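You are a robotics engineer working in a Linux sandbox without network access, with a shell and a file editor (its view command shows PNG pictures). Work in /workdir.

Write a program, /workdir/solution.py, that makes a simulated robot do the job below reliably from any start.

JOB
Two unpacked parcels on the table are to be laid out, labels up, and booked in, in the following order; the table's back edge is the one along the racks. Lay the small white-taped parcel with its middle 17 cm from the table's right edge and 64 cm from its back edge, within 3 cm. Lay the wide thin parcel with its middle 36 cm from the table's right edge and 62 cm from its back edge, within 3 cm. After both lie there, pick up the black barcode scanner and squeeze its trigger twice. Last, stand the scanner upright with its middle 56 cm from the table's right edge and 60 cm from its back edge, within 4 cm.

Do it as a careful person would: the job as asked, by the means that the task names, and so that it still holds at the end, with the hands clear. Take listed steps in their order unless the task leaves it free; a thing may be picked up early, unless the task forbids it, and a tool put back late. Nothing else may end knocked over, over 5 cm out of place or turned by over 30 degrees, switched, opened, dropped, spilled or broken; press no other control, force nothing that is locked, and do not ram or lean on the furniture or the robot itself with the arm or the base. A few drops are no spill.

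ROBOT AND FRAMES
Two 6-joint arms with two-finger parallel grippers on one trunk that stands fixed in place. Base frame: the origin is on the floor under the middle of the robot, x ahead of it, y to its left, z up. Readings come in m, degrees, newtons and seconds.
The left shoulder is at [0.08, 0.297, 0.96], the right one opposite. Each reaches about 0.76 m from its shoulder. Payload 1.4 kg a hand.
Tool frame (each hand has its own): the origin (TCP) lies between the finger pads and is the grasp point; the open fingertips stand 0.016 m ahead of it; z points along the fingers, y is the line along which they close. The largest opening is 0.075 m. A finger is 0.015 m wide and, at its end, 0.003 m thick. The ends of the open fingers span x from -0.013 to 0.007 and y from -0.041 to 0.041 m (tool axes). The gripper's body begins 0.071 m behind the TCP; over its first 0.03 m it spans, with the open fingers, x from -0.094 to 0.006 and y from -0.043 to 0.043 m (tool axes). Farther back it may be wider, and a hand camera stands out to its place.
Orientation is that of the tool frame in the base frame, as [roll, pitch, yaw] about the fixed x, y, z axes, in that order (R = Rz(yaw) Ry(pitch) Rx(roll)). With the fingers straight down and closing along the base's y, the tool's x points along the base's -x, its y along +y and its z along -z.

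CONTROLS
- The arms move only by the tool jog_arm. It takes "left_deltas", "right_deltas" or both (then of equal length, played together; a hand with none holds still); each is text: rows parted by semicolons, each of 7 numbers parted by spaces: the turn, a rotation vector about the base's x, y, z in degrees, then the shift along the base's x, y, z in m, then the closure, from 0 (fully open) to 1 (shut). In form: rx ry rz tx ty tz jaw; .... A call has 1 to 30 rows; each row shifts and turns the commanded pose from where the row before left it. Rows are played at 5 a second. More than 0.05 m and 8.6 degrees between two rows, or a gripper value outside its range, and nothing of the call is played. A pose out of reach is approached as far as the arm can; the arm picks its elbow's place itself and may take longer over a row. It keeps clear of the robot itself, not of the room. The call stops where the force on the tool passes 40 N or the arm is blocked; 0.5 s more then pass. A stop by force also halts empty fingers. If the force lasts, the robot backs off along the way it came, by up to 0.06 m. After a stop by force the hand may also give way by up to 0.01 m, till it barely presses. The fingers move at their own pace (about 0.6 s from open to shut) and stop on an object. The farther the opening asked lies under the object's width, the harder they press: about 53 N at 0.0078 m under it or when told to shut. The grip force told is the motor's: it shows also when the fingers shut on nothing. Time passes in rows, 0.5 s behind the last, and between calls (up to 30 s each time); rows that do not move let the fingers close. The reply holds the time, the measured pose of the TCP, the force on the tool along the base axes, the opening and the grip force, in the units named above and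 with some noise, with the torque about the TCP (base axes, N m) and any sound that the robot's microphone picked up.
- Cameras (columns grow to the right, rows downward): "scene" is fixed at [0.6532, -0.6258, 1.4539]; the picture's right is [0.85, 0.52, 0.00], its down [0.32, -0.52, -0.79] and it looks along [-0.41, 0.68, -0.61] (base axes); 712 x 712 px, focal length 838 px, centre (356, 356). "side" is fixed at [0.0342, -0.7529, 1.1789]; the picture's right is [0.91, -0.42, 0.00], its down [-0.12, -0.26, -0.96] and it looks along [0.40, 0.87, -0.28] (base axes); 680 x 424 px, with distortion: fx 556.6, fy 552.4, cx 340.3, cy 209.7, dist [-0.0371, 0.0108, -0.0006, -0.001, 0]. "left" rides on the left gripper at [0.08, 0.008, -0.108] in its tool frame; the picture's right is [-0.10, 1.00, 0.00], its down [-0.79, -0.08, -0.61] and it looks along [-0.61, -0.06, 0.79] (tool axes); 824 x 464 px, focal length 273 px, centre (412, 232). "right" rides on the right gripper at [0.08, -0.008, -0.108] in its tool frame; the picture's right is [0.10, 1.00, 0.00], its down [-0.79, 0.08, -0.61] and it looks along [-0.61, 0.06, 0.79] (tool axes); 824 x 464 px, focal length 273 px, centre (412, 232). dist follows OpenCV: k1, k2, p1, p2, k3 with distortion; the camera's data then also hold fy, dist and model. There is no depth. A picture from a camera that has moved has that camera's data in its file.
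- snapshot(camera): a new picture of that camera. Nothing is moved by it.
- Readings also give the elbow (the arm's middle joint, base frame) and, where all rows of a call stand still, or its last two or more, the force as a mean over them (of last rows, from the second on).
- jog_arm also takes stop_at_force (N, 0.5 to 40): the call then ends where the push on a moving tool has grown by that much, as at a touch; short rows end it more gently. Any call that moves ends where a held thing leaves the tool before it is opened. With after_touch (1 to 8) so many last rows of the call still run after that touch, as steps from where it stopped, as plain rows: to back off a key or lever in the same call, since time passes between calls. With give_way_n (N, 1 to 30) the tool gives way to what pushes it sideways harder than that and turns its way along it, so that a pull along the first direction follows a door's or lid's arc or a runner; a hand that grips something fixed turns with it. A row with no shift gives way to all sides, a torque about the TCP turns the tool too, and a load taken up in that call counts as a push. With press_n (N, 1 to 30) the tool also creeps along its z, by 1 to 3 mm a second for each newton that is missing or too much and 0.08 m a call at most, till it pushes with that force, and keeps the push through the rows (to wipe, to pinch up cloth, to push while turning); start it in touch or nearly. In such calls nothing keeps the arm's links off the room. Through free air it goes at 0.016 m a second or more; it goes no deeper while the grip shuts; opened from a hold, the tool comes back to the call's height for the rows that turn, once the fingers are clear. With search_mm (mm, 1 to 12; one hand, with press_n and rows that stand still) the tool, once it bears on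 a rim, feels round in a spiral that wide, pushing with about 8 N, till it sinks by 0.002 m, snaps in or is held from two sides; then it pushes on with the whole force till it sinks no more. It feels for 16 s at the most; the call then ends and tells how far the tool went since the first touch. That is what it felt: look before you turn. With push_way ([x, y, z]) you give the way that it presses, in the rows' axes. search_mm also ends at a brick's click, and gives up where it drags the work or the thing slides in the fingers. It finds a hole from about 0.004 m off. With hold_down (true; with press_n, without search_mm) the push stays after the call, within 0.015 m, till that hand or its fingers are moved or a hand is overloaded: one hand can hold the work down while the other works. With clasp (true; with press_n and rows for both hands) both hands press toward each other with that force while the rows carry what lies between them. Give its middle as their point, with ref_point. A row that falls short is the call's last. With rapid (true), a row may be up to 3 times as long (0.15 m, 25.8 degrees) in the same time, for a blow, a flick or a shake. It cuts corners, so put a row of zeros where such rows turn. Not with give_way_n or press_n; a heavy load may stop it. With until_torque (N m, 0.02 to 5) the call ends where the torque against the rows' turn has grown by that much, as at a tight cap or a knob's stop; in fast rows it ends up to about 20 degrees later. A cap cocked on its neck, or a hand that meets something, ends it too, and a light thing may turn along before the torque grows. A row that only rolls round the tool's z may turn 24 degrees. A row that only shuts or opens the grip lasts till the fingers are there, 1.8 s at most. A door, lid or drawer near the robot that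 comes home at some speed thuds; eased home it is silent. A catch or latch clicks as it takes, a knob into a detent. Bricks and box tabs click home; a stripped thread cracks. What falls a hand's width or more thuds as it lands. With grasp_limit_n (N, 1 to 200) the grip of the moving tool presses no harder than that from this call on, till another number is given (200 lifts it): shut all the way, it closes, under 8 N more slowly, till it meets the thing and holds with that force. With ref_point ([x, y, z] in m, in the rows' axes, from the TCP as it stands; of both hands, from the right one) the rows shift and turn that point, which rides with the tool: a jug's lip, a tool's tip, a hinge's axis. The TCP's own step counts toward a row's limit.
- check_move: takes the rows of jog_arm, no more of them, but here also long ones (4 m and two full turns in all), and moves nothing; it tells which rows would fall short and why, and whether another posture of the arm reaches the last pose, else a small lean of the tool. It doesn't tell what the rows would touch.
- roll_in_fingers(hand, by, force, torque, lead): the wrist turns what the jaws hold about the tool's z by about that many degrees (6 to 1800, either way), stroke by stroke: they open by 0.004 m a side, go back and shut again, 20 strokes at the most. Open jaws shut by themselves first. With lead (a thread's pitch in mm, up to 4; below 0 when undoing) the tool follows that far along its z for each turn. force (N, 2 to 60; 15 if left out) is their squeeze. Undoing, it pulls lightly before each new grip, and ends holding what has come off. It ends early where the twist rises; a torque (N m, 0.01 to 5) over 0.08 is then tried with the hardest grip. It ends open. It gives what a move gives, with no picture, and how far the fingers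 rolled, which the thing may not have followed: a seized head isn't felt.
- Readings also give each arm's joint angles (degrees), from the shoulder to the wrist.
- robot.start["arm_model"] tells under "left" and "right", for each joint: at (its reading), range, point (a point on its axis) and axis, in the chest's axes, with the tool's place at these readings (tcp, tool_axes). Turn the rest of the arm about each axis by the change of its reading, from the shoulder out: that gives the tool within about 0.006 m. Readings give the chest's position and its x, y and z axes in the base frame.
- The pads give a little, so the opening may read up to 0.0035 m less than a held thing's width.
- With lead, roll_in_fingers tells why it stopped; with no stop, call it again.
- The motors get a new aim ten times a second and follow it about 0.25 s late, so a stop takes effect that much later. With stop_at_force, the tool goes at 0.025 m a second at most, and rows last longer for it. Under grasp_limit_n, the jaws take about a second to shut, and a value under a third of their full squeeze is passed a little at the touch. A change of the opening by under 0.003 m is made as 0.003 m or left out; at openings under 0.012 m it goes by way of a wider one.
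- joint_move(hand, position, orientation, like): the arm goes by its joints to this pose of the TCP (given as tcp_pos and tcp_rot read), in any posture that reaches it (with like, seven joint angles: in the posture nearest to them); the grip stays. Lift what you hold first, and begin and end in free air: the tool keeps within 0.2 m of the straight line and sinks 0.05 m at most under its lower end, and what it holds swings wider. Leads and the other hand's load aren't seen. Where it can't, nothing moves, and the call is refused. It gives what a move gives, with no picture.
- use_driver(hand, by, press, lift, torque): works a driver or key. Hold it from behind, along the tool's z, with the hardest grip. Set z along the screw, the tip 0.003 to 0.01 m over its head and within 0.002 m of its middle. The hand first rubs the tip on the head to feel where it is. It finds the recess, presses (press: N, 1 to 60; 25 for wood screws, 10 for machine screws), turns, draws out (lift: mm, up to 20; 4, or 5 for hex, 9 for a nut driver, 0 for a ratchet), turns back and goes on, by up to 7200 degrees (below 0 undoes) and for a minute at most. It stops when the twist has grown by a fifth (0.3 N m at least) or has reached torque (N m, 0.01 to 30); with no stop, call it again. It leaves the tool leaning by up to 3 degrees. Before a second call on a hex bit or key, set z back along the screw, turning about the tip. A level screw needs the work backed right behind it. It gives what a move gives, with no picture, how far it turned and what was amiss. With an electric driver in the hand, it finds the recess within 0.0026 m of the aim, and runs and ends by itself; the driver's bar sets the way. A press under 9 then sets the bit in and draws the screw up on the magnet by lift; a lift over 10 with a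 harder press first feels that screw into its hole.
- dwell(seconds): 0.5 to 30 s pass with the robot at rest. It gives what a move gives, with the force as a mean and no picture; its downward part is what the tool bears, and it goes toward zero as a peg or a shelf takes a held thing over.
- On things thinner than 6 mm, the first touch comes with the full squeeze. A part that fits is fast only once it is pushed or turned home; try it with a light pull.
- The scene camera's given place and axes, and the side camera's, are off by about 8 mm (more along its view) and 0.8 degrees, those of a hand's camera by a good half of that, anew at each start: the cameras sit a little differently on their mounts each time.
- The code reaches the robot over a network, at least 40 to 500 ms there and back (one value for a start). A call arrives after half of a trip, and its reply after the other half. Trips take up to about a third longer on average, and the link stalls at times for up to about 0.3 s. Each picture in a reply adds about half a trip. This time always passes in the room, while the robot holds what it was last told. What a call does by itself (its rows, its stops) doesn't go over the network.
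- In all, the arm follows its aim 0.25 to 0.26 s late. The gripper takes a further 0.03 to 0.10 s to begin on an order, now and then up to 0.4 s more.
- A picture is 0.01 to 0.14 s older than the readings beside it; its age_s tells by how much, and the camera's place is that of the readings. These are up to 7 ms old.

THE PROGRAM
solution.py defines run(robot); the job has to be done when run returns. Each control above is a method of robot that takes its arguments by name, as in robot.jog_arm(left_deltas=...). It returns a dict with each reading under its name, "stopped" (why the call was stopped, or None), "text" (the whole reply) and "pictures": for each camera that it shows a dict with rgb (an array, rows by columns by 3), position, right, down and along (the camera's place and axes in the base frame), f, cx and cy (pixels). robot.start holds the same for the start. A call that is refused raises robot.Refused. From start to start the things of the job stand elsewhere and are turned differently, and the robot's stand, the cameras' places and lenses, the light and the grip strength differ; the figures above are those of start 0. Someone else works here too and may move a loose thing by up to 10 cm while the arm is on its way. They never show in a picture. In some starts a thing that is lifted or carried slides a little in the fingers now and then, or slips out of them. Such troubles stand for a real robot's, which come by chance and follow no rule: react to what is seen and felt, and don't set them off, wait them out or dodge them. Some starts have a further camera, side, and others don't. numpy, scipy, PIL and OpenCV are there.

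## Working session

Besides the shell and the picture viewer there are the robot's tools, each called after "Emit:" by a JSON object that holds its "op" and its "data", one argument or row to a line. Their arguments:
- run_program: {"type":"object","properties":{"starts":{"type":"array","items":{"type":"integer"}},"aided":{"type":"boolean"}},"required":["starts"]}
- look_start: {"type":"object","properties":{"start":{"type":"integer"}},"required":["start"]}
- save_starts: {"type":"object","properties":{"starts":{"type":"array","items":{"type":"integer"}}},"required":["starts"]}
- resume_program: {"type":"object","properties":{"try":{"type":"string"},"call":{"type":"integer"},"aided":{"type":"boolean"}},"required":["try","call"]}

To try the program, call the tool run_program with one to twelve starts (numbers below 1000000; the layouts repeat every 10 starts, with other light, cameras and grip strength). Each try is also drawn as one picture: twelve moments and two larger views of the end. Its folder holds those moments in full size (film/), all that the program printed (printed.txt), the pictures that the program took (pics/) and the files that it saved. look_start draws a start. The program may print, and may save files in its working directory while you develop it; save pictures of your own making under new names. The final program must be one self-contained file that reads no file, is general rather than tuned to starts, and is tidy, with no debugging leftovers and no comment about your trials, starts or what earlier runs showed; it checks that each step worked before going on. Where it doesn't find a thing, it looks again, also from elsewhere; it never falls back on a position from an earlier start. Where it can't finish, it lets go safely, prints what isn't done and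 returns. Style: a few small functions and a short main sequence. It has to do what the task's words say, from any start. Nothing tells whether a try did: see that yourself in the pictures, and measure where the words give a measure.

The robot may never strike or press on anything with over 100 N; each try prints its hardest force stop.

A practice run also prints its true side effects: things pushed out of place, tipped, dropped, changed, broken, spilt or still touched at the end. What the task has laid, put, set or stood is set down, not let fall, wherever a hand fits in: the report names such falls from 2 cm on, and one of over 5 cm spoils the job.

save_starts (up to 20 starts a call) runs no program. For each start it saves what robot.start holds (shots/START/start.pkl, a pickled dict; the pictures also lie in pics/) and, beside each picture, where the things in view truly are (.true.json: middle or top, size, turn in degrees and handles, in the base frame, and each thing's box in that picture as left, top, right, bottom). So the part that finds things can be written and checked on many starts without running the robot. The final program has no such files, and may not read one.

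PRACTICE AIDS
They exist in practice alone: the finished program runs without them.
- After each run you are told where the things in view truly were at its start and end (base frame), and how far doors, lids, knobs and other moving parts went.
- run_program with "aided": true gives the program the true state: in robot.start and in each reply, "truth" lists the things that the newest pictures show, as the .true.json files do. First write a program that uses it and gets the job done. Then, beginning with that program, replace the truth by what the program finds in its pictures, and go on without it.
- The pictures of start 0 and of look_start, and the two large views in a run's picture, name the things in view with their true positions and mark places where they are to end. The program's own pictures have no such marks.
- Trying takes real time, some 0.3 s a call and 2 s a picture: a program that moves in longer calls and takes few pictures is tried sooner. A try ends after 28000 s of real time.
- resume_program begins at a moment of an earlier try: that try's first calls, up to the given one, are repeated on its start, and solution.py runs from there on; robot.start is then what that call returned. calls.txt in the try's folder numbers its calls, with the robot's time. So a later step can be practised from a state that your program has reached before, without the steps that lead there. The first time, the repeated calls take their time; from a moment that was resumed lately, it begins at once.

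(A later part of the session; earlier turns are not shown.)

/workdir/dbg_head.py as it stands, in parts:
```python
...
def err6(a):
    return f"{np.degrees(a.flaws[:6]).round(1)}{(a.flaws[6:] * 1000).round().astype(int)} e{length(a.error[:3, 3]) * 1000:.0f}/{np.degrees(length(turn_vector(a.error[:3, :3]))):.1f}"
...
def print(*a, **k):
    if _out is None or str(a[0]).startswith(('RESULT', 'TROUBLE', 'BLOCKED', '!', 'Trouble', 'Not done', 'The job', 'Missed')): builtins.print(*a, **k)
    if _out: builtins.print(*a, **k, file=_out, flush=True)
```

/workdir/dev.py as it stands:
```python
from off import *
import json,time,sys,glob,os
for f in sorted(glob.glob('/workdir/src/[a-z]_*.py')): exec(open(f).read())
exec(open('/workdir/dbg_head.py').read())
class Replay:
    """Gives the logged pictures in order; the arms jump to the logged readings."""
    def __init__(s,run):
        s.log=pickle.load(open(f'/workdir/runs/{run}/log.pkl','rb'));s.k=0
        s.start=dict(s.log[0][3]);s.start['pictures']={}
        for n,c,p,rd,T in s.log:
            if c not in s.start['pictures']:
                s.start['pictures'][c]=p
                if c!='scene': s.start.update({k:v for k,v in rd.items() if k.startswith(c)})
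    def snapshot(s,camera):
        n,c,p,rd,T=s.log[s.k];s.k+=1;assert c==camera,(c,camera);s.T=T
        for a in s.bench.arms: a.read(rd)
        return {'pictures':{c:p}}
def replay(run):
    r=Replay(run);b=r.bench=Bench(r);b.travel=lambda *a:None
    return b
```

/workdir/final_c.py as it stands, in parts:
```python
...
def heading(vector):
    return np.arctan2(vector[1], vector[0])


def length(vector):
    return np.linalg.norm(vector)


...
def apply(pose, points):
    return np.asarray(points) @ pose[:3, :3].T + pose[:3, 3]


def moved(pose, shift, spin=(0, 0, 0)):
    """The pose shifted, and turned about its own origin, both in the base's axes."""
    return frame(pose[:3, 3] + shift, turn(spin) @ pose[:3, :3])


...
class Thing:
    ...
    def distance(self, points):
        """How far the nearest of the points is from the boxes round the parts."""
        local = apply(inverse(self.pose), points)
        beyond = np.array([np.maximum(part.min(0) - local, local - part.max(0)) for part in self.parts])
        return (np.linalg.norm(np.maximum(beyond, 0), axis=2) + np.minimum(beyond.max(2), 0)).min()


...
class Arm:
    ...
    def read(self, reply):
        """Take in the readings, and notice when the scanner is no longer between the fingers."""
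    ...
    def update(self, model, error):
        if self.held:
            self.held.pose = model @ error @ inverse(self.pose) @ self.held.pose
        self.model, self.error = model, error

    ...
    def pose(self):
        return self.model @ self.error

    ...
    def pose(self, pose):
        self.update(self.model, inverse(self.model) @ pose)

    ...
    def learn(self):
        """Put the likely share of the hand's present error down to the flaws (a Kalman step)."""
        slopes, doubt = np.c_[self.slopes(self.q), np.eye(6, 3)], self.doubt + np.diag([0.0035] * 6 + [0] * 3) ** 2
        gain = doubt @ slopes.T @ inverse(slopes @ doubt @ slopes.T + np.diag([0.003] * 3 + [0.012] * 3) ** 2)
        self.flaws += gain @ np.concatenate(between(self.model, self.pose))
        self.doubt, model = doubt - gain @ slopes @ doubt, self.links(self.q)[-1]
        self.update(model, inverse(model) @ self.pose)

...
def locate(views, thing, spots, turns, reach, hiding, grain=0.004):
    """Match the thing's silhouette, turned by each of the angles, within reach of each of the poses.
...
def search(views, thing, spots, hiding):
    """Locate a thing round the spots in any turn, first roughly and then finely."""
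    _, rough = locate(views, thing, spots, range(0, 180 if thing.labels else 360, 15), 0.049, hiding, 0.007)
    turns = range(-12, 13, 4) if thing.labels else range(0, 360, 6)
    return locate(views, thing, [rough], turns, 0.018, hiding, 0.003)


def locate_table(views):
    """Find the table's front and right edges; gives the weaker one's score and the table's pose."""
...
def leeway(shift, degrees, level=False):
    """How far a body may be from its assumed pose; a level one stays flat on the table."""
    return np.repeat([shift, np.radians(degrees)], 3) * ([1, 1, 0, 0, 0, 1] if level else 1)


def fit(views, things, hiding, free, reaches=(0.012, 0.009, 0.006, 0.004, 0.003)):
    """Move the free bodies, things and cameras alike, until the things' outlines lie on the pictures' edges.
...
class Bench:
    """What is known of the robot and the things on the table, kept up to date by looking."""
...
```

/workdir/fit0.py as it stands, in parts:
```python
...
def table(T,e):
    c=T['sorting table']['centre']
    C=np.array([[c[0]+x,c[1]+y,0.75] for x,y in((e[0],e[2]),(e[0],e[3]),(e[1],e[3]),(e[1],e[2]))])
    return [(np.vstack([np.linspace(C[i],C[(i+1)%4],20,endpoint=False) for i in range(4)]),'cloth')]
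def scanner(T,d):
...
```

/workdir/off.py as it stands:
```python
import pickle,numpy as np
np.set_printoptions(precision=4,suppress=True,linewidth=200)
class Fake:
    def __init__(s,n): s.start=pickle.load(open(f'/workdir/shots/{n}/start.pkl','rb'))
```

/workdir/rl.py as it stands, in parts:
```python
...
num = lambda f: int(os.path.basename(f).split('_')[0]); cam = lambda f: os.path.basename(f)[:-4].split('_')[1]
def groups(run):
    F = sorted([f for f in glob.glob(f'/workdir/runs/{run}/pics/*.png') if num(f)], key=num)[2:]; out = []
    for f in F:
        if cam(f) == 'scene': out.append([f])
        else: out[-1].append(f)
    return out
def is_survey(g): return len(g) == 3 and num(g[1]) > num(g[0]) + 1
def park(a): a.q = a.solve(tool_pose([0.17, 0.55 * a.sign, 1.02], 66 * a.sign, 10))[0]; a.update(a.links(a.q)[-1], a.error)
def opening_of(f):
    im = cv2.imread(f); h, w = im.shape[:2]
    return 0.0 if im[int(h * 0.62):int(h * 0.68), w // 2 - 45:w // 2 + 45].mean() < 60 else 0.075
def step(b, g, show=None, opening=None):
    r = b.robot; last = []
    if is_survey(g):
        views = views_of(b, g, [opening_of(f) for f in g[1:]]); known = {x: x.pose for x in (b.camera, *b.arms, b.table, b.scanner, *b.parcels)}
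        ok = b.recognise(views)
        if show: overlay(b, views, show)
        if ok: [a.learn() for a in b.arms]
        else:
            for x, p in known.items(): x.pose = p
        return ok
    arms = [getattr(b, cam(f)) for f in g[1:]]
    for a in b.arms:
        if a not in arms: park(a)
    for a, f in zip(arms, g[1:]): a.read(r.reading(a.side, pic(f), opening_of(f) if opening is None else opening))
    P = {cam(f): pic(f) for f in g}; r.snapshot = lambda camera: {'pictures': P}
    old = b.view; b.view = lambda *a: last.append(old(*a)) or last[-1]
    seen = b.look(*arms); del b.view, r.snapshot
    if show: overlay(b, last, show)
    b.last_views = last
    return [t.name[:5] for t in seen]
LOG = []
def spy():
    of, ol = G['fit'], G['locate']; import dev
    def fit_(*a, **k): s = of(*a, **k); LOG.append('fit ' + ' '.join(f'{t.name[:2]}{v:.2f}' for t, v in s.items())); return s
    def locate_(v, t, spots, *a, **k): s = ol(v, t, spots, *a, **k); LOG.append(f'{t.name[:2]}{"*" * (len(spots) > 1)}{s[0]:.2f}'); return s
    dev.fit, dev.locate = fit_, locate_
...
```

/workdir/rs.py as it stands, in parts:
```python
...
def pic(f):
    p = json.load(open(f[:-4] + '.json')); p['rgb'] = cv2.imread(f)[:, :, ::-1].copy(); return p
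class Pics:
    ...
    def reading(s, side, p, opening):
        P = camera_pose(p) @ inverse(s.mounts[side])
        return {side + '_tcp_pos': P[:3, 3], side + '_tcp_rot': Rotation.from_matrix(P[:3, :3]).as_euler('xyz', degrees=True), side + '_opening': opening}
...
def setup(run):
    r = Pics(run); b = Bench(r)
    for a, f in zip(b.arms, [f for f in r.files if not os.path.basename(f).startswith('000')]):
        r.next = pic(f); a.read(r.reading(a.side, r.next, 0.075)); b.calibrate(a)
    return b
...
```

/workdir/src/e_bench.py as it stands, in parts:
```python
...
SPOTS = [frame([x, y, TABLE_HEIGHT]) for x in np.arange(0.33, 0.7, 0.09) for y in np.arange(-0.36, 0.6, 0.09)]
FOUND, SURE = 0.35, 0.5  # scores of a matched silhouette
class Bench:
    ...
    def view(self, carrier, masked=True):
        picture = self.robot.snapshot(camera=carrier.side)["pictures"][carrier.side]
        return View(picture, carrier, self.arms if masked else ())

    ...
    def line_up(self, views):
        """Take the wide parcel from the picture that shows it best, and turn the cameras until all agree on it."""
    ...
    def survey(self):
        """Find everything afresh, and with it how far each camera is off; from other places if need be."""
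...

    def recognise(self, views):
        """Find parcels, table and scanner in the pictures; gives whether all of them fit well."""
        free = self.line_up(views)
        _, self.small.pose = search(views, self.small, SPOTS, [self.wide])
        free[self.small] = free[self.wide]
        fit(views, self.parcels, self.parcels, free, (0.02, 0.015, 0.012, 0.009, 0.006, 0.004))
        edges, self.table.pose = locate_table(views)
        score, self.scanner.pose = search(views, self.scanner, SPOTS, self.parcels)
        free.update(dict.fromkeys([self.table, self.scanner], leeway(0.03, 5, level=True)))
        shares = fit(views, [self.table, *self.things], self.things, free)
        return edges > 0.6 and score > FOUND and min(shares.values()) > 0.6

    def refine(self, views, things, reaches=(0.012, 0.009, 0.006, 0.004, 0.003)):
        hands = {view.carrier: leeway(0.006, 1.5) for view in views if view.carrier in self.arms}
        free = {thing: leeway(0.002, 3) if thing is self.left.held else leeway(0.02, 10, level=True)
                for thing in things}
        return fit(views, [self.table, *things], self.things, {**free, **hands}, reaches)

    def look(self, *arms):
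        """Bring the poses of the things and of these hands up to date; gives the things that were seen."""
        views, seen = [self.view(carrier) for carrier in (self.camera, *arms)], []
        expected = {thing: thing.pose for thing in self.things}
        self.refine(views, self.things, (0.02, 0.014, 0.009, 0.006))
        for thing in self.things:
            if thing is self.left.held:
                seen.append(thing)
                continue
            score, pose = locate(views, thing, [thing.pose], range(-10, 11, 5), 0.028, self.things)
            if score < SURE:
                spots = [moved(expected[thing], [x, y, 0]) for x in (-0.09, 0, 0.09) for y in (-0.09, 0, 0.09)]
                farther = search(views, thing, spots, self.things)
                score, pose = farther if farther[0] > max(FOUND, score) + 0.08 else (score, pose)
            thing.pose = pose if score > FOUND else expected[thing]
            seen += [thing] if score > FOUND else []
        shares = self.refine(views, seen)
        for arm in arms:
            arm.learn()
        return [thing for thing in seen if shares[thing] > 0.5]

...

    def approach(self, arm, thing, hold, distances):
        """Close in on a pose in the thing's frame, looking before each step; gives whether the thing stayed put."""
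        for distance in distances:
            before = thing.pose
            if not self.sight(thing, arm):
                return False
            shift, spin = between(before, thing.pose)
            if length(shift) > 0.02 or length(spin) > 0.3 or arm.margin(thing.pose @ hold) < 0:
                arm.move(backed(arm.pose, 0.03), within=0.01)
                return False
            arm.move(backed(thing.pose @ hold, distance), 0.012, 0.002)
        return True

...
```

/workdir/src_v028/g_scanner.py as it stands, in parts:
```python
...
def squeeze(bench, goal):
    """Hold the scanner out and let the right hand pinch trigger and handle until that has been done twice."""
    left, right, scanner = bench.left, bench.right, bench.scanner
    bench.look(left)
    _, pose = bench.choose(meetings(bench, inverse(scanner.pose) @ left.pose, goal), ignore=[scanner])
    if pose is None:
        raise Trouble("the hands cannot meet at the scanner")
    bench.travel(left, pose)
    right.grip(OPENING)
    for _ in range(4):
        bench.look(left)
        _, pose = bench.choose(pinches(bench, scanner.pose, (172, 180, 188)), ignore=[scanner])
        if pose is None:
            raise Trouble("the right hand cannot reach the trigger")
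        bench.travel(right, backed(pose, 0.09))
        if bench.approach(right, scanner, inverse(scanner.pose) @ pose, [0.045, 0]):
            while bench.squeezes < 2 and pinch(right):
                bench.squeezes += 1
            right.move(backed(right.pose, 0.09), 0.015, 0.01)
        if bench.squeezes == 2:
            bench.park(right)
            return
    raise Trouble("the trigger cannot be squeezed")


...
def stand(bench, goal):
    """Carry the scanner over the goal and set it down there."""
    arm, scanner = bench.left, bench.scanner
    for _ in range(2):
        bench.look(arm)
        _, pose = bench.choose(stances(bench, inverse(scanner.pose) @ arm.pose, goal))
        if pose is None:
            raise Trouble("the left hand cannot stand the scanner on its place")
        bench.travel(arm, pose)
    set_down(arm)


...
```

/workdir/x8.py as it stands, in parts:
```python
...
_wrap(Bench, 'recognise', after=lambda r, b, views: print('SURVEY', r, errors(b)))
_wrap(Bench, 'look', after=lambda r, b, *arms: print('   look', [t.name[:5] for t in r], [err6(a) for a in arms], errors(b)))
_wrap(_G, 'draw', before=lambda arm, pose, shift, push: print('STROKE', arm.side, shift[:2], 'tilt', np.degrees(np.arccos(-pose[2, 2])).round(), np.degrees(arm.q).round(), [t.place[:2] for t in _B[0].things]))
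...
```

View /workdir/view/occ.png

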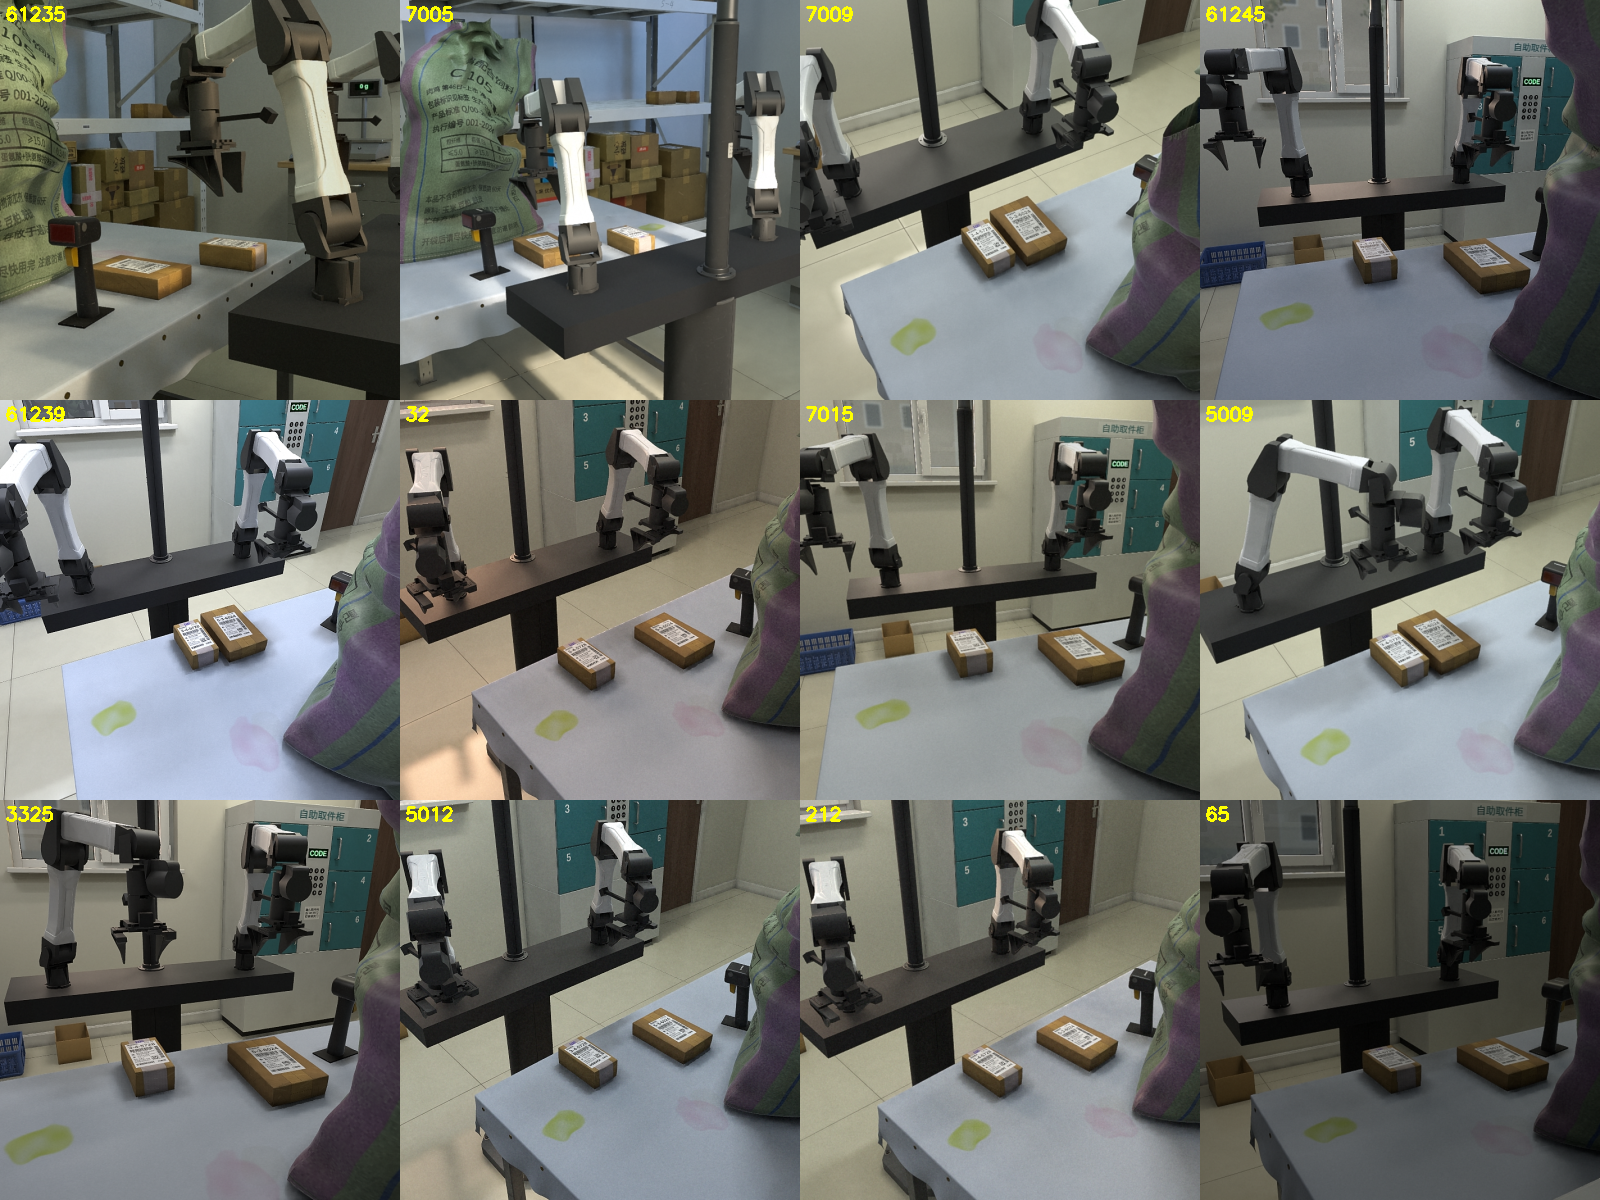

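```bash
cd /workdir && python3 - <<'E'
p='src/e_bench.py'; s=open(p).read()
old=s[s.index("    def recognise(self, views):"):s.index("    def refine(")]
new='''    def recognise(self, views):
        """Find parcels, table and scanner in the pictures; gives whether all of them fit well.

        One of the things may be hidden from the scene camera, if the hands' cameras show it.
        """
        free = self.line_up(views)
        _, self.small.pose = search(views, self.small, SPOTS, [self.wide])
        free[self.small] = free[self.wide]
        fit(views, self.parcels, self.parcels, free, (0.02, 0.015, 0.012, 0.009, 0.006, 0.004))
        edges, self.table.pose = locate_table(views)
        _, self.scanner.pose = search(views, self.scanner, SPOTS, self.parcels)
        free.update(dict.fromkeys([self.table, self.scanner], leeway(0.03, 5, level=True)))
        shares = fit(views, [self.table, *self.things], self.things, free)
        worst = min(self.things, key=shares.get)
        if shares[worst] < 0.6:
            _, worst.pose = search(views[1:], worst, SPOTS, self.things)
            shares.update(fit(views[1:], [worst], self.things, {worst: free[worst]}))
        return edges > 0.6 and min(shares.values()) > 0.6

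'''
s=s.replace(old,new)
old=s[s.index("    def look(self, *arms):"):s.index("    def approach(")]
new='''    def trace(self, views, thing, expected):
        """Match a thing near its pose, or else round where it was expected; gives whether it was found."""
        score, thing.pose = locate(views, thing, [thing.pose], range(-10, 11, 5), 0.028, self.things)
        if score < SURE:
            spots = [moved(expected, [x, y, 0]) for x in (-0.09, 0, 0.09) for y in (-0.09, 0, 0.09)]
            farther = search(views, thing, spots, self.things)
            if farther[0] > max(FOUND, score) + 0.08:
                score, thing.pose = farther
        if score <= FOUND:
            thing.pose = expected
        return score > FOUND

    def look(self, *carriers):
        """Bring the poses of the things and of the hands that look up to date; gives the things that were seen."""
        views = [self.view(carrier) for carrier in carriers]
        expected = {thing: thing.pose for thing in self.things if thing is not self.left.held}
        self.refine(views, self.things, (0.02, 0.014, 0.009, 0.006))
        found = [thing for thing in self.things if thing not in expected or self.trace(views, thing, expected[thing])]
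        shares = self.refine(views, found)
        seen = [thing for thing in found if shares[thing] > 0.5]
        for thing in expected.keys() - seen:
            thing.pose = expected[thing]
        for arm in set(carriers) - {self.camera}:
            arm.learn()
        return seen

    def sight(self, thing, arm):
        """Whether the thing shows from where the hand is; if not, it is looked for with the arms out of the way."""
        hands = [each for each in self.arms if each is arm or each.held]
        if thing in self.look(self.camera, *hands) or thing in self.look(*hands):
            return True
        self.park(arm)
        if thing not in self.look(self.camera):
            self.survey()
        return False

'''
s=s.replace(old,new); open(p,'w').write(s)
p='src/g_scanner.py'; s=open(p).read()
s=s.replace("bench.look(left)","bench.look(bench.camera, left)").replace("bench.look(arm)","bench.look(bench.camera, arm)"); open(p,'w').write(s)
s=open('rl.py').read()
s=s.replace("seen = b.look(*arms); del b.view, r.snapshot","seen = b.look(b.camera, *arms)\n    if arms and TARGET(b, g) not in seen: LOG.append('HANDS'); seen = b.look(*arms)\n    del b.view, r.snapshot")
s=s.replace("LOG = []","LOG = []\ndef TARGET(b, g):\n    a = getattr(b, cam(g[1])); return min(b.things, key=lambda t: t.distance(a.pose[None, :3, 3]))")
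open('rl.py','w').write(s)
s=open('x8.py').read()
s=s.replace("[err6(a) for a in arms]","[err6(a) for a in arms if a is not b.camera], 'S' if b.camera in arms else '! HANDS ONLY'"); open('x8.py','w').write(s)
E
grep -n "look(" src/*.py; python3 rl.py 035_start61245 1000 300 | cut -c1-260
```

```text
src/e_bench.py:105:    def look(self, *carriers):
src/e_bench.py:122:        if thing in self.look(self.camera, *hands) or thing in self.look(*hands):
src/e_bench.py:125:        if thing not in self.look(self.camera):
src/g_scanner.py:101:    bench.look(bench.camera, left)
src/g_scanner.py:108:        bench.look(bench.camera, left)
src/g_scanner.py:139:        bench.look(bench.camera, arm)
16 ['s', 'l', 'r'] True fit wi0.95 sm*0.45 sm0.55 fit wi0.96 sm0.84 sc*0.39 sc0.46 fit ta0.83 wi0.89 sm0.78 sc0.64 | [0.55  0.114] [ 0.451 -0.143] [0.51  0.324] 99
33 ['s', 'r'] ['wide ', 'small', 'scann'] wi0.72 sm0.50 sm*0.40 sm0.55 sc0.43 sc*0.38 sc0.45 fit ta0.86 wi0.85 sm0.77 sc0.63 | [0.55  0.114] [ 0.449 -0.143] [0.51  0.324] 99
38 ['s', 'r'] ['wide ', 'small', 'scann'] wi0.73 sm0.21 sm*0.37 sm0.45 sc0.42 sc*0.36 sc0.44 fit ta0.77 wi0.84 sm0.18 sc0.61 HANDS fit ta0.72 wi0.90 sm0.30 sc0.87 wi0.68 sm0.26 sm*0.42 sm0.55 sc0.53 fit ta0.74 wi0.90 sm0.89 sc0.83 | [0.55  0.107] [ 0.443 -0.22
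44 ['s'] ['wide ', 'small'] wi0.66 sm0.37 sm*0.40 sm0.44 sc0.24 sc*0.23 sc0.25 fit ta0.78 wi0.85 sm0.77 | [0.549 0.114] [ 0.438 -0.219] [0.509 0.315] 99
50 ['s', 'l', 'r'] True fit wi0.96 sm*0.40 sm0.54 fit wi0.96 sm0.84 sc*0.41 sc0.48 fit ta0.83 wi0.90 sm0.82 sc0.65 | [0.549 0.113] [ 0.443 -0.221] [0.509 0.323] 99
64 ['s', 'r'] ['wide ', 'small', 'scann'] wi0.73 sm0.48 sm*0.39 sm0.50 sc0.40 sc*0.35 sc0.41 fit ta0.80 wi0.85 sm0.82 sc0.59 | [0.549 0.113] [ 0.442 -0.221] [0.509 0.322] 99
67 ['s', 'r'] ['wide ', 'small'] wi0.72 sm0.50 sm*0.39 sm0.51 sc0.32 sc*0.27 sc0.32 fit ta0.65 wi0.86 sm0.81 | [0.549 0.113] [ 0.442 -0.221] [0.509 0.322] 99
79 ['s', 'r'] ['wide ', 'small'] wi0.71 sm0.15 sm*0.38 sm0.45 sc0.24 sc*0.22 sc0.24 fit ta0.75 wi0.90 sm0.14 HANDS fit ta0.66 wi0.89 sm0.20 sc0.00 wi0.65 sm0.19 sm*0.26 sm0.53 sc0.00 sc*0.14 sc0.14 fit ta0.67 wi0.89 sm0.86 | [0.547 0.109] [ 0.554 -0.296] [0.50
83 ['s', 'r'] ['wide ', 'small'] wi0.69 sm0.40 sm*0.29 sm0.41 sc0.24 sc*0.22 sc0.24 fit ta0.62 wi0.88 sm0.92 | [0.548 0.113] [ 0.553 -0.295] [0.509 0.322] 99
89 ['s', 'r'] ['wide ', 'small'] wi0.68 sm0.47 sm*0.35 sm0.51 sc0.24 sc*0.21 sc0.24 fit ta0.61 wi0.87 sm0.90 | [0.548 0.113] [ 0.553 -0.295] [0.509 0.322] 99
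102 ['s', 'r'] ['wide ', 'small'] wi0.70 sm0.47 sm*0.32 sm0.49 sc0.23 sc*0.22 sc0.24 fit ta0.59 wi0.84 sm0.91 | [0.548 0.113] [ 0.538 -0.294] [0.509 0.322] 99
113 ['s', 'l'] ['wide ', 'small'] wi0.72 sm0.53 sc0.26 sc*0.23 sc0.26 fit ta0.69 wi0.93 sm0.82 | [0.547 0.113] [ 0.539 -0.294] [0.509 0.322] 99
117 ['s', 'l'] ['wide ', 'small'] wi0.74 sm0.55 sc0.25 sc*0.22 sc0.26 fit ta0.61 wi0.93 sm0.79 | [0.547 0.113] [ 0.54  -0.294] [0.509 0.322] 99
130 ['s', 'l'] ['wide ', 'small'] wi0.14 wi*0.58 wi0.72 sm0.54 sc0.25 sc*0.22 sc0.25 fit ta0.65 wi0.94 sm0.75 | [ 0.554 -0.019] [ 0.539 -0.294] [0.509 0.322] 99
134 ['s', 'l'] ['wide ', 'small'] wi0.74 sm0.55 sc0.25 sc*0.25 sc0.28 fit ta0.69 wi0.86 sm0.81 | [ 0.551 -0.019] [ 0.536 -0.294] [0.509 0.322] 99
138 ['s', 'l'] ['wide ', 'small'] wi0.73 sm0.53 sc0.25 sc*0.24 sc0.27 fit ta0.62 wi0.92 sm0.81 | [ 0.554 -0.02 ] [ 0.54  -0.294] [0.509 0.322] 99
148 ['s', 'l'] ['wide ', 'small'] wi0.69 sm0.52 sc0.24 sc*0.22 sc0.25 fit ta0.71 wi0.88 sm0.74 | [ 0.554 -0.084] [ 0.536 -0.294] [0.509 0.322] 99
157 ['s', 'r'] ['wide ', 'small', 'scann'] wi0.73 sm0.45 sm*0.31 sm0.49 sc0.43 sc*0.38 sc0.45 fit ta0.87 wi0.93 sm0.84 sc0.64 | [ 0.557 -0.084] [ 0.54  -0.294] [0.51  0.321] 99
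161 ['s', 'r'] ['wide ', 'small', 'scann'] wi0.75 sm0.37 sm*0.25 sm0.39 sc0.43 sc*0.37 sc0.45 fit ta0.79 wi0.92 sm0.81 sc0.61 | [ 0.557 -0.084] [ 0.54  -0.294] [0.511 0.321] 98
171 ['s', 'r'] ['wide ', 'small', 'scann'] wi0.74 sm0.47 sm*0.33 sm0.48 sc0.43 sc*0.38 sc0.45 fit ta0.85 wi0.94 sm0.85 sc0.64 | [ 0.557 -0.086] [ 0.54  -0.294] [0.51  0.322] 99
175 ['s', 'r'] ['wide ', 'small', 'scann'] wi0.74 sm0.46 sm*0.35 sm0.49 sc0.43 sc*0.38 sc0.45 fit ta0.85 wi0.94 sm0.82 sc0.63 | [ 0.557 -0.086] [ 0.54  -0.294] [0.51  0.321] 99
181 ['s', 'r'] ['wide ', 'small', 'scann'] wi0.75 sm0.45 sm*0.34 sm0.48 sc0.42 sc*0.36 sc0.44 fit ta0.77 wi0.92 sm0.79 sc0.61 | [ 0.557 -0.086] [ 0.541 -0.294] [0.511 0.321] 99
194 ['s', 'r'] ['wide ', 'small', 'scann'] wi0.72 sm0.49 sm*0.34 sm0.51 sc0.43 sc*0.38 sc0.44 fit ta0.84 wi0.83 sm0.87 sc0.64 | [ 0.556 -0.11 ] [ 0.541 -0.294] [0.51  0.321] 99
203 ['s', 'l'] ['wide ', 'scann'] wi0.65 sm0.31 sm*0.23 sm0.38 sc0.42 sc*0.37 sc0.44 fit ta0.63 wi0.77 sc0.61 | [ 0.557 -0.11 ] [ 0.541 -0.294] [0.508 0.323] 100
207 ['s', 'l'] ['wide ', 'scann'] wi0.65 sm0.32 sm*0.23 sm0.37 sc0.39 sc*0.34 sc0.40 fit ta0.72 wi0.77 sc0.57 | [ 0.557 -0.11 ] [ 0.541 -0.294] [0.506 0.324] 100
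211 ['s', 'l'] ['scann'] wi0.64 sm0.31 sm*0.24 sm0.37 sc0.31 sc*0.30 sc0.33 fit ta0.73 wi0.77 HANDS fit ta0.55 wi0.00 sm0.00 sc0.84 wi0.00 wi*0.00 wi0.00 sm0.00 sm*0.00 sm0.00 sc0.36 sc*0.45 sc0.45 fit ta0.76 sc0.52 | [ 0.557 -0.11 ] [ 0.541 -0.294] [0.52  0.3
217 ['s'] ['wide '] wi0.65 sm0.33 sm*0.25 sm0.40 sc0.22 sc*0.21 sc0.24 fit ta0.79 wi0.77 | [ 0.557 -0.11 ] [ 0.541 -0.294] [0.52  0.318] -86
222 ['s', 'l', 'r'] True fit wi0.97 sm*0.36 sm0.55 fit wi0.96 sm0.86 sc*0.45 sc0.53 fit ta0.84 wi0.90 sm0.85 sc0.70 | [ 0.561 -0.103] [ 0.542 -0.287] [0.517 0.33 ] 98
234 ['s', 'l'] ['wide ', 'small', 'scann'] wi0.65 sm0.37 sm*0.24 sm0.36 sc0.43 sc*0.38 sc0.45 fit ta0.64 wi0.77 sm0.84 sc0.62 | [ 0.56  -0.103] [ 0.542 -0.287] [0.516 0.331] 99
237 ['s', 'l'] ['wide ', 'small', 'scann'] wi0.65 sm0.36 sm*0.24 sm0.36 sc0.39 sc*0.34 sc0.40 fit ta0.74 wi0.78 sm0.84 sc0.56 | [ 0.56  -0.103] [ 0.542 -0.287] [0.514 0.332] 99
240 ['s', 'l'] ['scann'] wi0.65 sm0.36 sm*0.24 sm0.35 sc0.30 sc*0.30 sc0.33 fit ta0.72 wi0.77 sm0.84 HANDS fit ta0.55 wi0.00 sm0.00 sc0.86 wi0.00 wi*0.00 wi0.00 sm0.00 sm*0.00 sm0.00 sc0.35 sc*0.44 sc0.43 fit ta0.65 sc0.60 | [ 0.56  -0.103] [ 0.541 -0.287] [0.
246 ['s'] ['wide ', 'small'] wi0.66 sm0.39 sm*0.26 sm0.39 sc0.22 sc*0.21 sc0.25 fit ta0.79 wi0.77 sm0.84 | [ 0.56  -0.103] [ 0.542 -0.287] [0.528 0.327] -87
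251 ['s', 'l', 'r'] True fit wi0.96 sm*0.39 sm0.54 fit wi0.96 sm0.86 sc*0.45 sc0.54 fit ta0.84 wi0.89 sm0.85 sc0.70 | [ 0.563 -0.097] [ 0.543 -0.281] [0.523 0.337] 98
263 ['s', 'l'] ['wide ', 'small', 'scann'] wi0.64 sm0.38 sm*0.25 sm0.38 sc0.43 sc*0.38 sc0.45 fit ta0.64 wi0.77 sm0.83 sc0.62 | [ 0.563 -0.097] [ 0.542 -0.281] [0.522 0.337] 98
267 ['s', 'l'] ['wide ', 'small', 'scann'] wi0.64 sm0.37 sm*0.24 sm0.37 sc0.39 sc*0.34 sc0.40 fit ta0.75 wi0.78 sm0.83 sc0.56 | [ 0.563 -0.097] [ 0.542 -0.281] [0.521 0.338] 99
271 ['s', 'l'] [] wi0.64 sm0.37 sm*0.24 sm0.37 sc0.30 sc*0.31 sc0.33 fit ta0.72 wi0.77 sm0.84 HANDS fit ta0.63 wi0.00 sm0.00 sc0.83 wi0.00 wi*0.00 wi0.00 sm0.00 sm*0.00 sm0.00 sc0.37 sc*0.48 sc0.50 fit ta0.78 sc0.12 | [ 0.563 -0.097] [ 0.542 -0.281] [0.521 0.3
277 ['s'] ['wide ', 'small'] wi0.65 sm0.39 sm*0.26 sm0.39 sc0.24 sc*0.22 sc0.25 fit ta0.78 wi0.77 sm0.84 | [ 0.563 -0.097] [ 0.542 -0.281] [0.521 0.338] 99
282 ['s', 'l', 'r'] True fit wi0.97 sm*0.39 sm0.56 fit wi0.96 sm0.86 sc*0.45 sc0.54 fit ta0.84 wi0.90 sm0.86 sc0.70 | [ 0.563 -0.096] [ 0.542 -0.28 ] [0.523 0.337] 98
294 ['s', 'l'] ['wide ', 'small', 'scann'] wi0.64 sm0.38 sm*0.24 sm0.38 sc0.44 sc*0.38 sc0.45 fit ta0.63 wi0.77 sm0.85 sc0.62 | [ 0.562 -0.096] [ 0.542 -0.28 ] [0.521 0.338] 99
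298 ['s', 'l'] ['wide ', 'small', 'scann'] wi0.64 sm0.37 sm*0.24 sm0.37 sc0.39 sc*0.34 sc0.40 fit ta0.74 wi0.77 sm0.84 sc0.57 | [ 0.562 -0.096] [ 0.542 -0.28 ] [0.52  0.339] 99
```

```bash
cd /workdir && cat > rl2.py <<'E'
from rl import *
import dev
REC = []
old_refine = Bench.refine
def refine(self, views, things, *a):
    before = {t: t.pose for t in self.things}
    s = old_refine(self, views, things, *a); REC.append((s, {t: t.pose for t in self.things}, before)); return s
Bench.refine = refine
def yaw(p): return np.degrees(heading(p[:3, 0]))
runs = sorted(sum([glob.glob(f'/workdir/runs/{r}_start*') for r in ('035', '030', '029', '028', '027', '026')], []), reverse=True)[int(sys.argv[1])::2]
spy()
for d in runs:
    run = os.path.basename(d); b = setup(run); out = []
    for g in groups(run):
        n = num(g[0])
        if n > 300: break
        if is_survey(g): step(b, g); continue
        if len(g) != 2: continue
        a = getattr(b, cam(g[1])); park(a.other); a.read(b.robot.reading(a.side, pic(g[1]), opening_of(g[1])))
        P = {cam(f): pic(f) for f in g}; b.robot.snapshot = lambda camera: {'pictures': P}
        state = {x: x.pose for x in b.things}; arm = dict(a.__dict__); arm['flaws'] = a.flaws.copy(); res = {}
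        for mode in ('hands', 'all'):
            for x, p in state.items(): x.pose = p
            a.__dict__.update(arm); a.flaws = arm['flaws'].copy(); REC.clear(); LOG.clear()
            seen = b.look(*([a] if mode == 'hands' else [b.camera, a]))
            res[mode] = {t.name[:2]: dict(seen=t in seen, s1=REC[0][0][t], s2=REC[1][0].get(t, 0), p0=state[t], p1=REC[0][1][t], p2=REC[1][1][t], p=t.pose, scores=[l for l in LOG if l[:2] == t.name[:2]]) for t in b.things}
        del b.robot.snapshot
        t = TARGET(b, g); out.append(dict(run=run, n=n, target=t.name[:2], dist=t.distance(a.pose[None, :3, 3]), **res))
        if t is b.scanner and a is b.left and length(a.pose[:3, 3] - apply(t.pose, [0.02, 0, 0.17])) < 0.06: break
    pickle.dump(out, open(f'st/{run}.pkl', 'wb')); builtins.print(run, len(out), flush=True)
E
mkdir -p st; export OMP_NUM_THREADS=1 OPENBLAS_NUM_THREADS=1
(python3 rl2.py 0 > g0.txt 2>&1 &) ; (python3 rl2.py 1 > g1.txt 2>&1 &) ; sleep 575; cat g0.txt g1.txt
```

```text
035_start61245 31
035_start61239 18
035_start61237 14
035_start61235 18
035_start61233 18
035_start61231 17
030_start5025 18
035_start61242 13
035_start61238 17
035_start61236 12
035_start61234 14
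035_start61232 11
035_start61230 11
030_start5019 18
030_start5017 14
030_start5015 15
030_start5013 19
030_start5011 14
030_start5009 20
```

```bash
cd /workdir && sleep 578; cat g0.txt g1.txt | wc -l
```

```text
45
```

```bash
cd /workdir && sleep 578; cat g0.txt g1.txt | wc -l
```

```text
68
```

```bash
cd /workdir && for i in $(seq 55); do pgrep -f rl2.py >/dev/null || break; sleep 10; done; cat g0.txt g1.txt | wc -l; cat > an.py <<'E'
import pickle,glob,numpy as np
R=[r for f in sorted(glob.glob('st/*.pkl')) for r in pickle.load(open(f,'rb'))]
print(len(R))
yaw=lambda p:np.degrees(np.arctan2(p[1,0],p[0,0]))
def dif(a,b,k):
    m=360 if k=='sc' else 180
    return np.linalg.norm((a-b)[:2,3])*1000, abs((yaw(a)-yaw(b)+m/2)%m-m/2)
for mode in ('all','hands'):
  for tgt in (True,False):
    good,bad=[],[]
    for r in R:
        for k,v in r[mode].items():
            ref=r['all'][k]
            if (k==r['target'])!=tgt or not ref['seen'] or ref['s2']<0.6: continue
            d,a=dif(v['p1'],ref['p'],k)
            (bad if d>(8 if mode=='all' else 14) or a>6 else good).append((round(float(v['s1']),2),round(d),round(a),k,r['run'],r['n'],round(float(ref['s2']),2)))
    print(mode,'target' if tgt else 'other',len(good),len(bad),'good pct',np.percentile([g[0] for g in good],[1,5,10,25,50]).round(2))
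    for x in sorted(bad,reverse=True)[:9]: print('   ',x)
E
python3 an.py
```

```text
72
1076
all target 798 194 good pct [0.62 0.8  0.84 0.89 0.92]
    (0.64, 0, 8, 'sc', '030_start5016', 106, 0.94)
    (0.55, 36, 1, 'wi', '026_start111', 101, 0.9)
    (0.48, 2, 8, 'sc', '029_start3326', 129, 0.85)
    (0.47, 2, 8, 'sc', '028_start3326', 134, 0.85)
    (0.47, 2, 7, 'sc', '030_start5009', 142, 0.88)
    (0.46, 125, 1, 'sm', '029_start400', 51, 0.93)
    (0.44, 119, 1, 'sm', '035_start61230', 48, 0.91)
    (0.43, 40, 0, 'sm', '029_start406', 38, 0.91)
    (0.42, 123, 1, 'sm', '026_start110', 48, 0.93)
all other 1956 18 good pct [0.65 0.74 0.78 0.84 0.89]
    (0.92, 9, 0, 'wi', '028_start3324', 65, 0.93)
    (0.88, 14, 1, 'wi', '029_start407', 67, 0.91)
    (0.85, 9, 0, 'wi', '029_start407', 48, 0.92)
    (0.8, 10, 0, 'sc', '029_start408', 69, 0.83)
    (0.76, 9, 2, 'sc', '029_start400', 70, 0.77)
    (0.73, 12, 1, 'sc', '029_start407', 105, 0.8)
    (0.51, 43, 0, 'wi', '027_start223', 95, 0.8)
    (0.34, 12, 0, 'wi', '026_start107', 117, 0.93)
    (0.19, 143, 2, 'wi', '026_start107', 108, 0.92)
hands target 781 211 good pct [0.67 0.76 0.8  0.85 0.88]
    (0.86, 17, 1, 'wi', '029_start3325', 58, 0.95)
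    (0.55, 47, 1, 'wi', '026_start111', 101, 0.9)
    (0.45, 113, 2, 'wi', '029_start400', 104, 0.94)
    (0.45, 60, 2, 'sm', '029_start406', 38, 0.91)
    (0.42, 120, 0, 'sm', '029_start401', 57, 0.92)
    (0.4, 2, 38, 'sc', '028_start3329', 126, 0.87)
    (0.39, 51, 0, 'sm', '027_start222', 34, 0.92)
    (0.38, 130, 1, 'sm', '026_start100', 50, 0.92)
    (0.38, 6, 27, 'sc', '030_start5015', 114, 0.9)
hands other 1935 39 good pct [0.   0.   0.   0.   0.72]
    (0.79, 16, 0, 'sm', '028_start3327', 80, 0.83)
    (0.73, 31, 3, 'wi', '028_start3324', 76, 0.84)
    (0.73, 16, 3, 'wi', '026_start111', 57, 0.86)
    (0.72, 19, 3, 'wi', '035_start61231', 54, 0.9)
    (0.68, 17, 9, 'sc', '026_start107', 85, 0.87)
    (0.68, 14, 3, 'wi', '030_start5011', 60, 0.82)
    (0.67, 68, 3, 'sm', '026_start106', 106, 0.85)
    (0.67, 16, 2, 'wi', '028_start3328', 67, 0.85)
    (0.65, 17, 3, 'wi', '027_start221', 55, 0.91)
```

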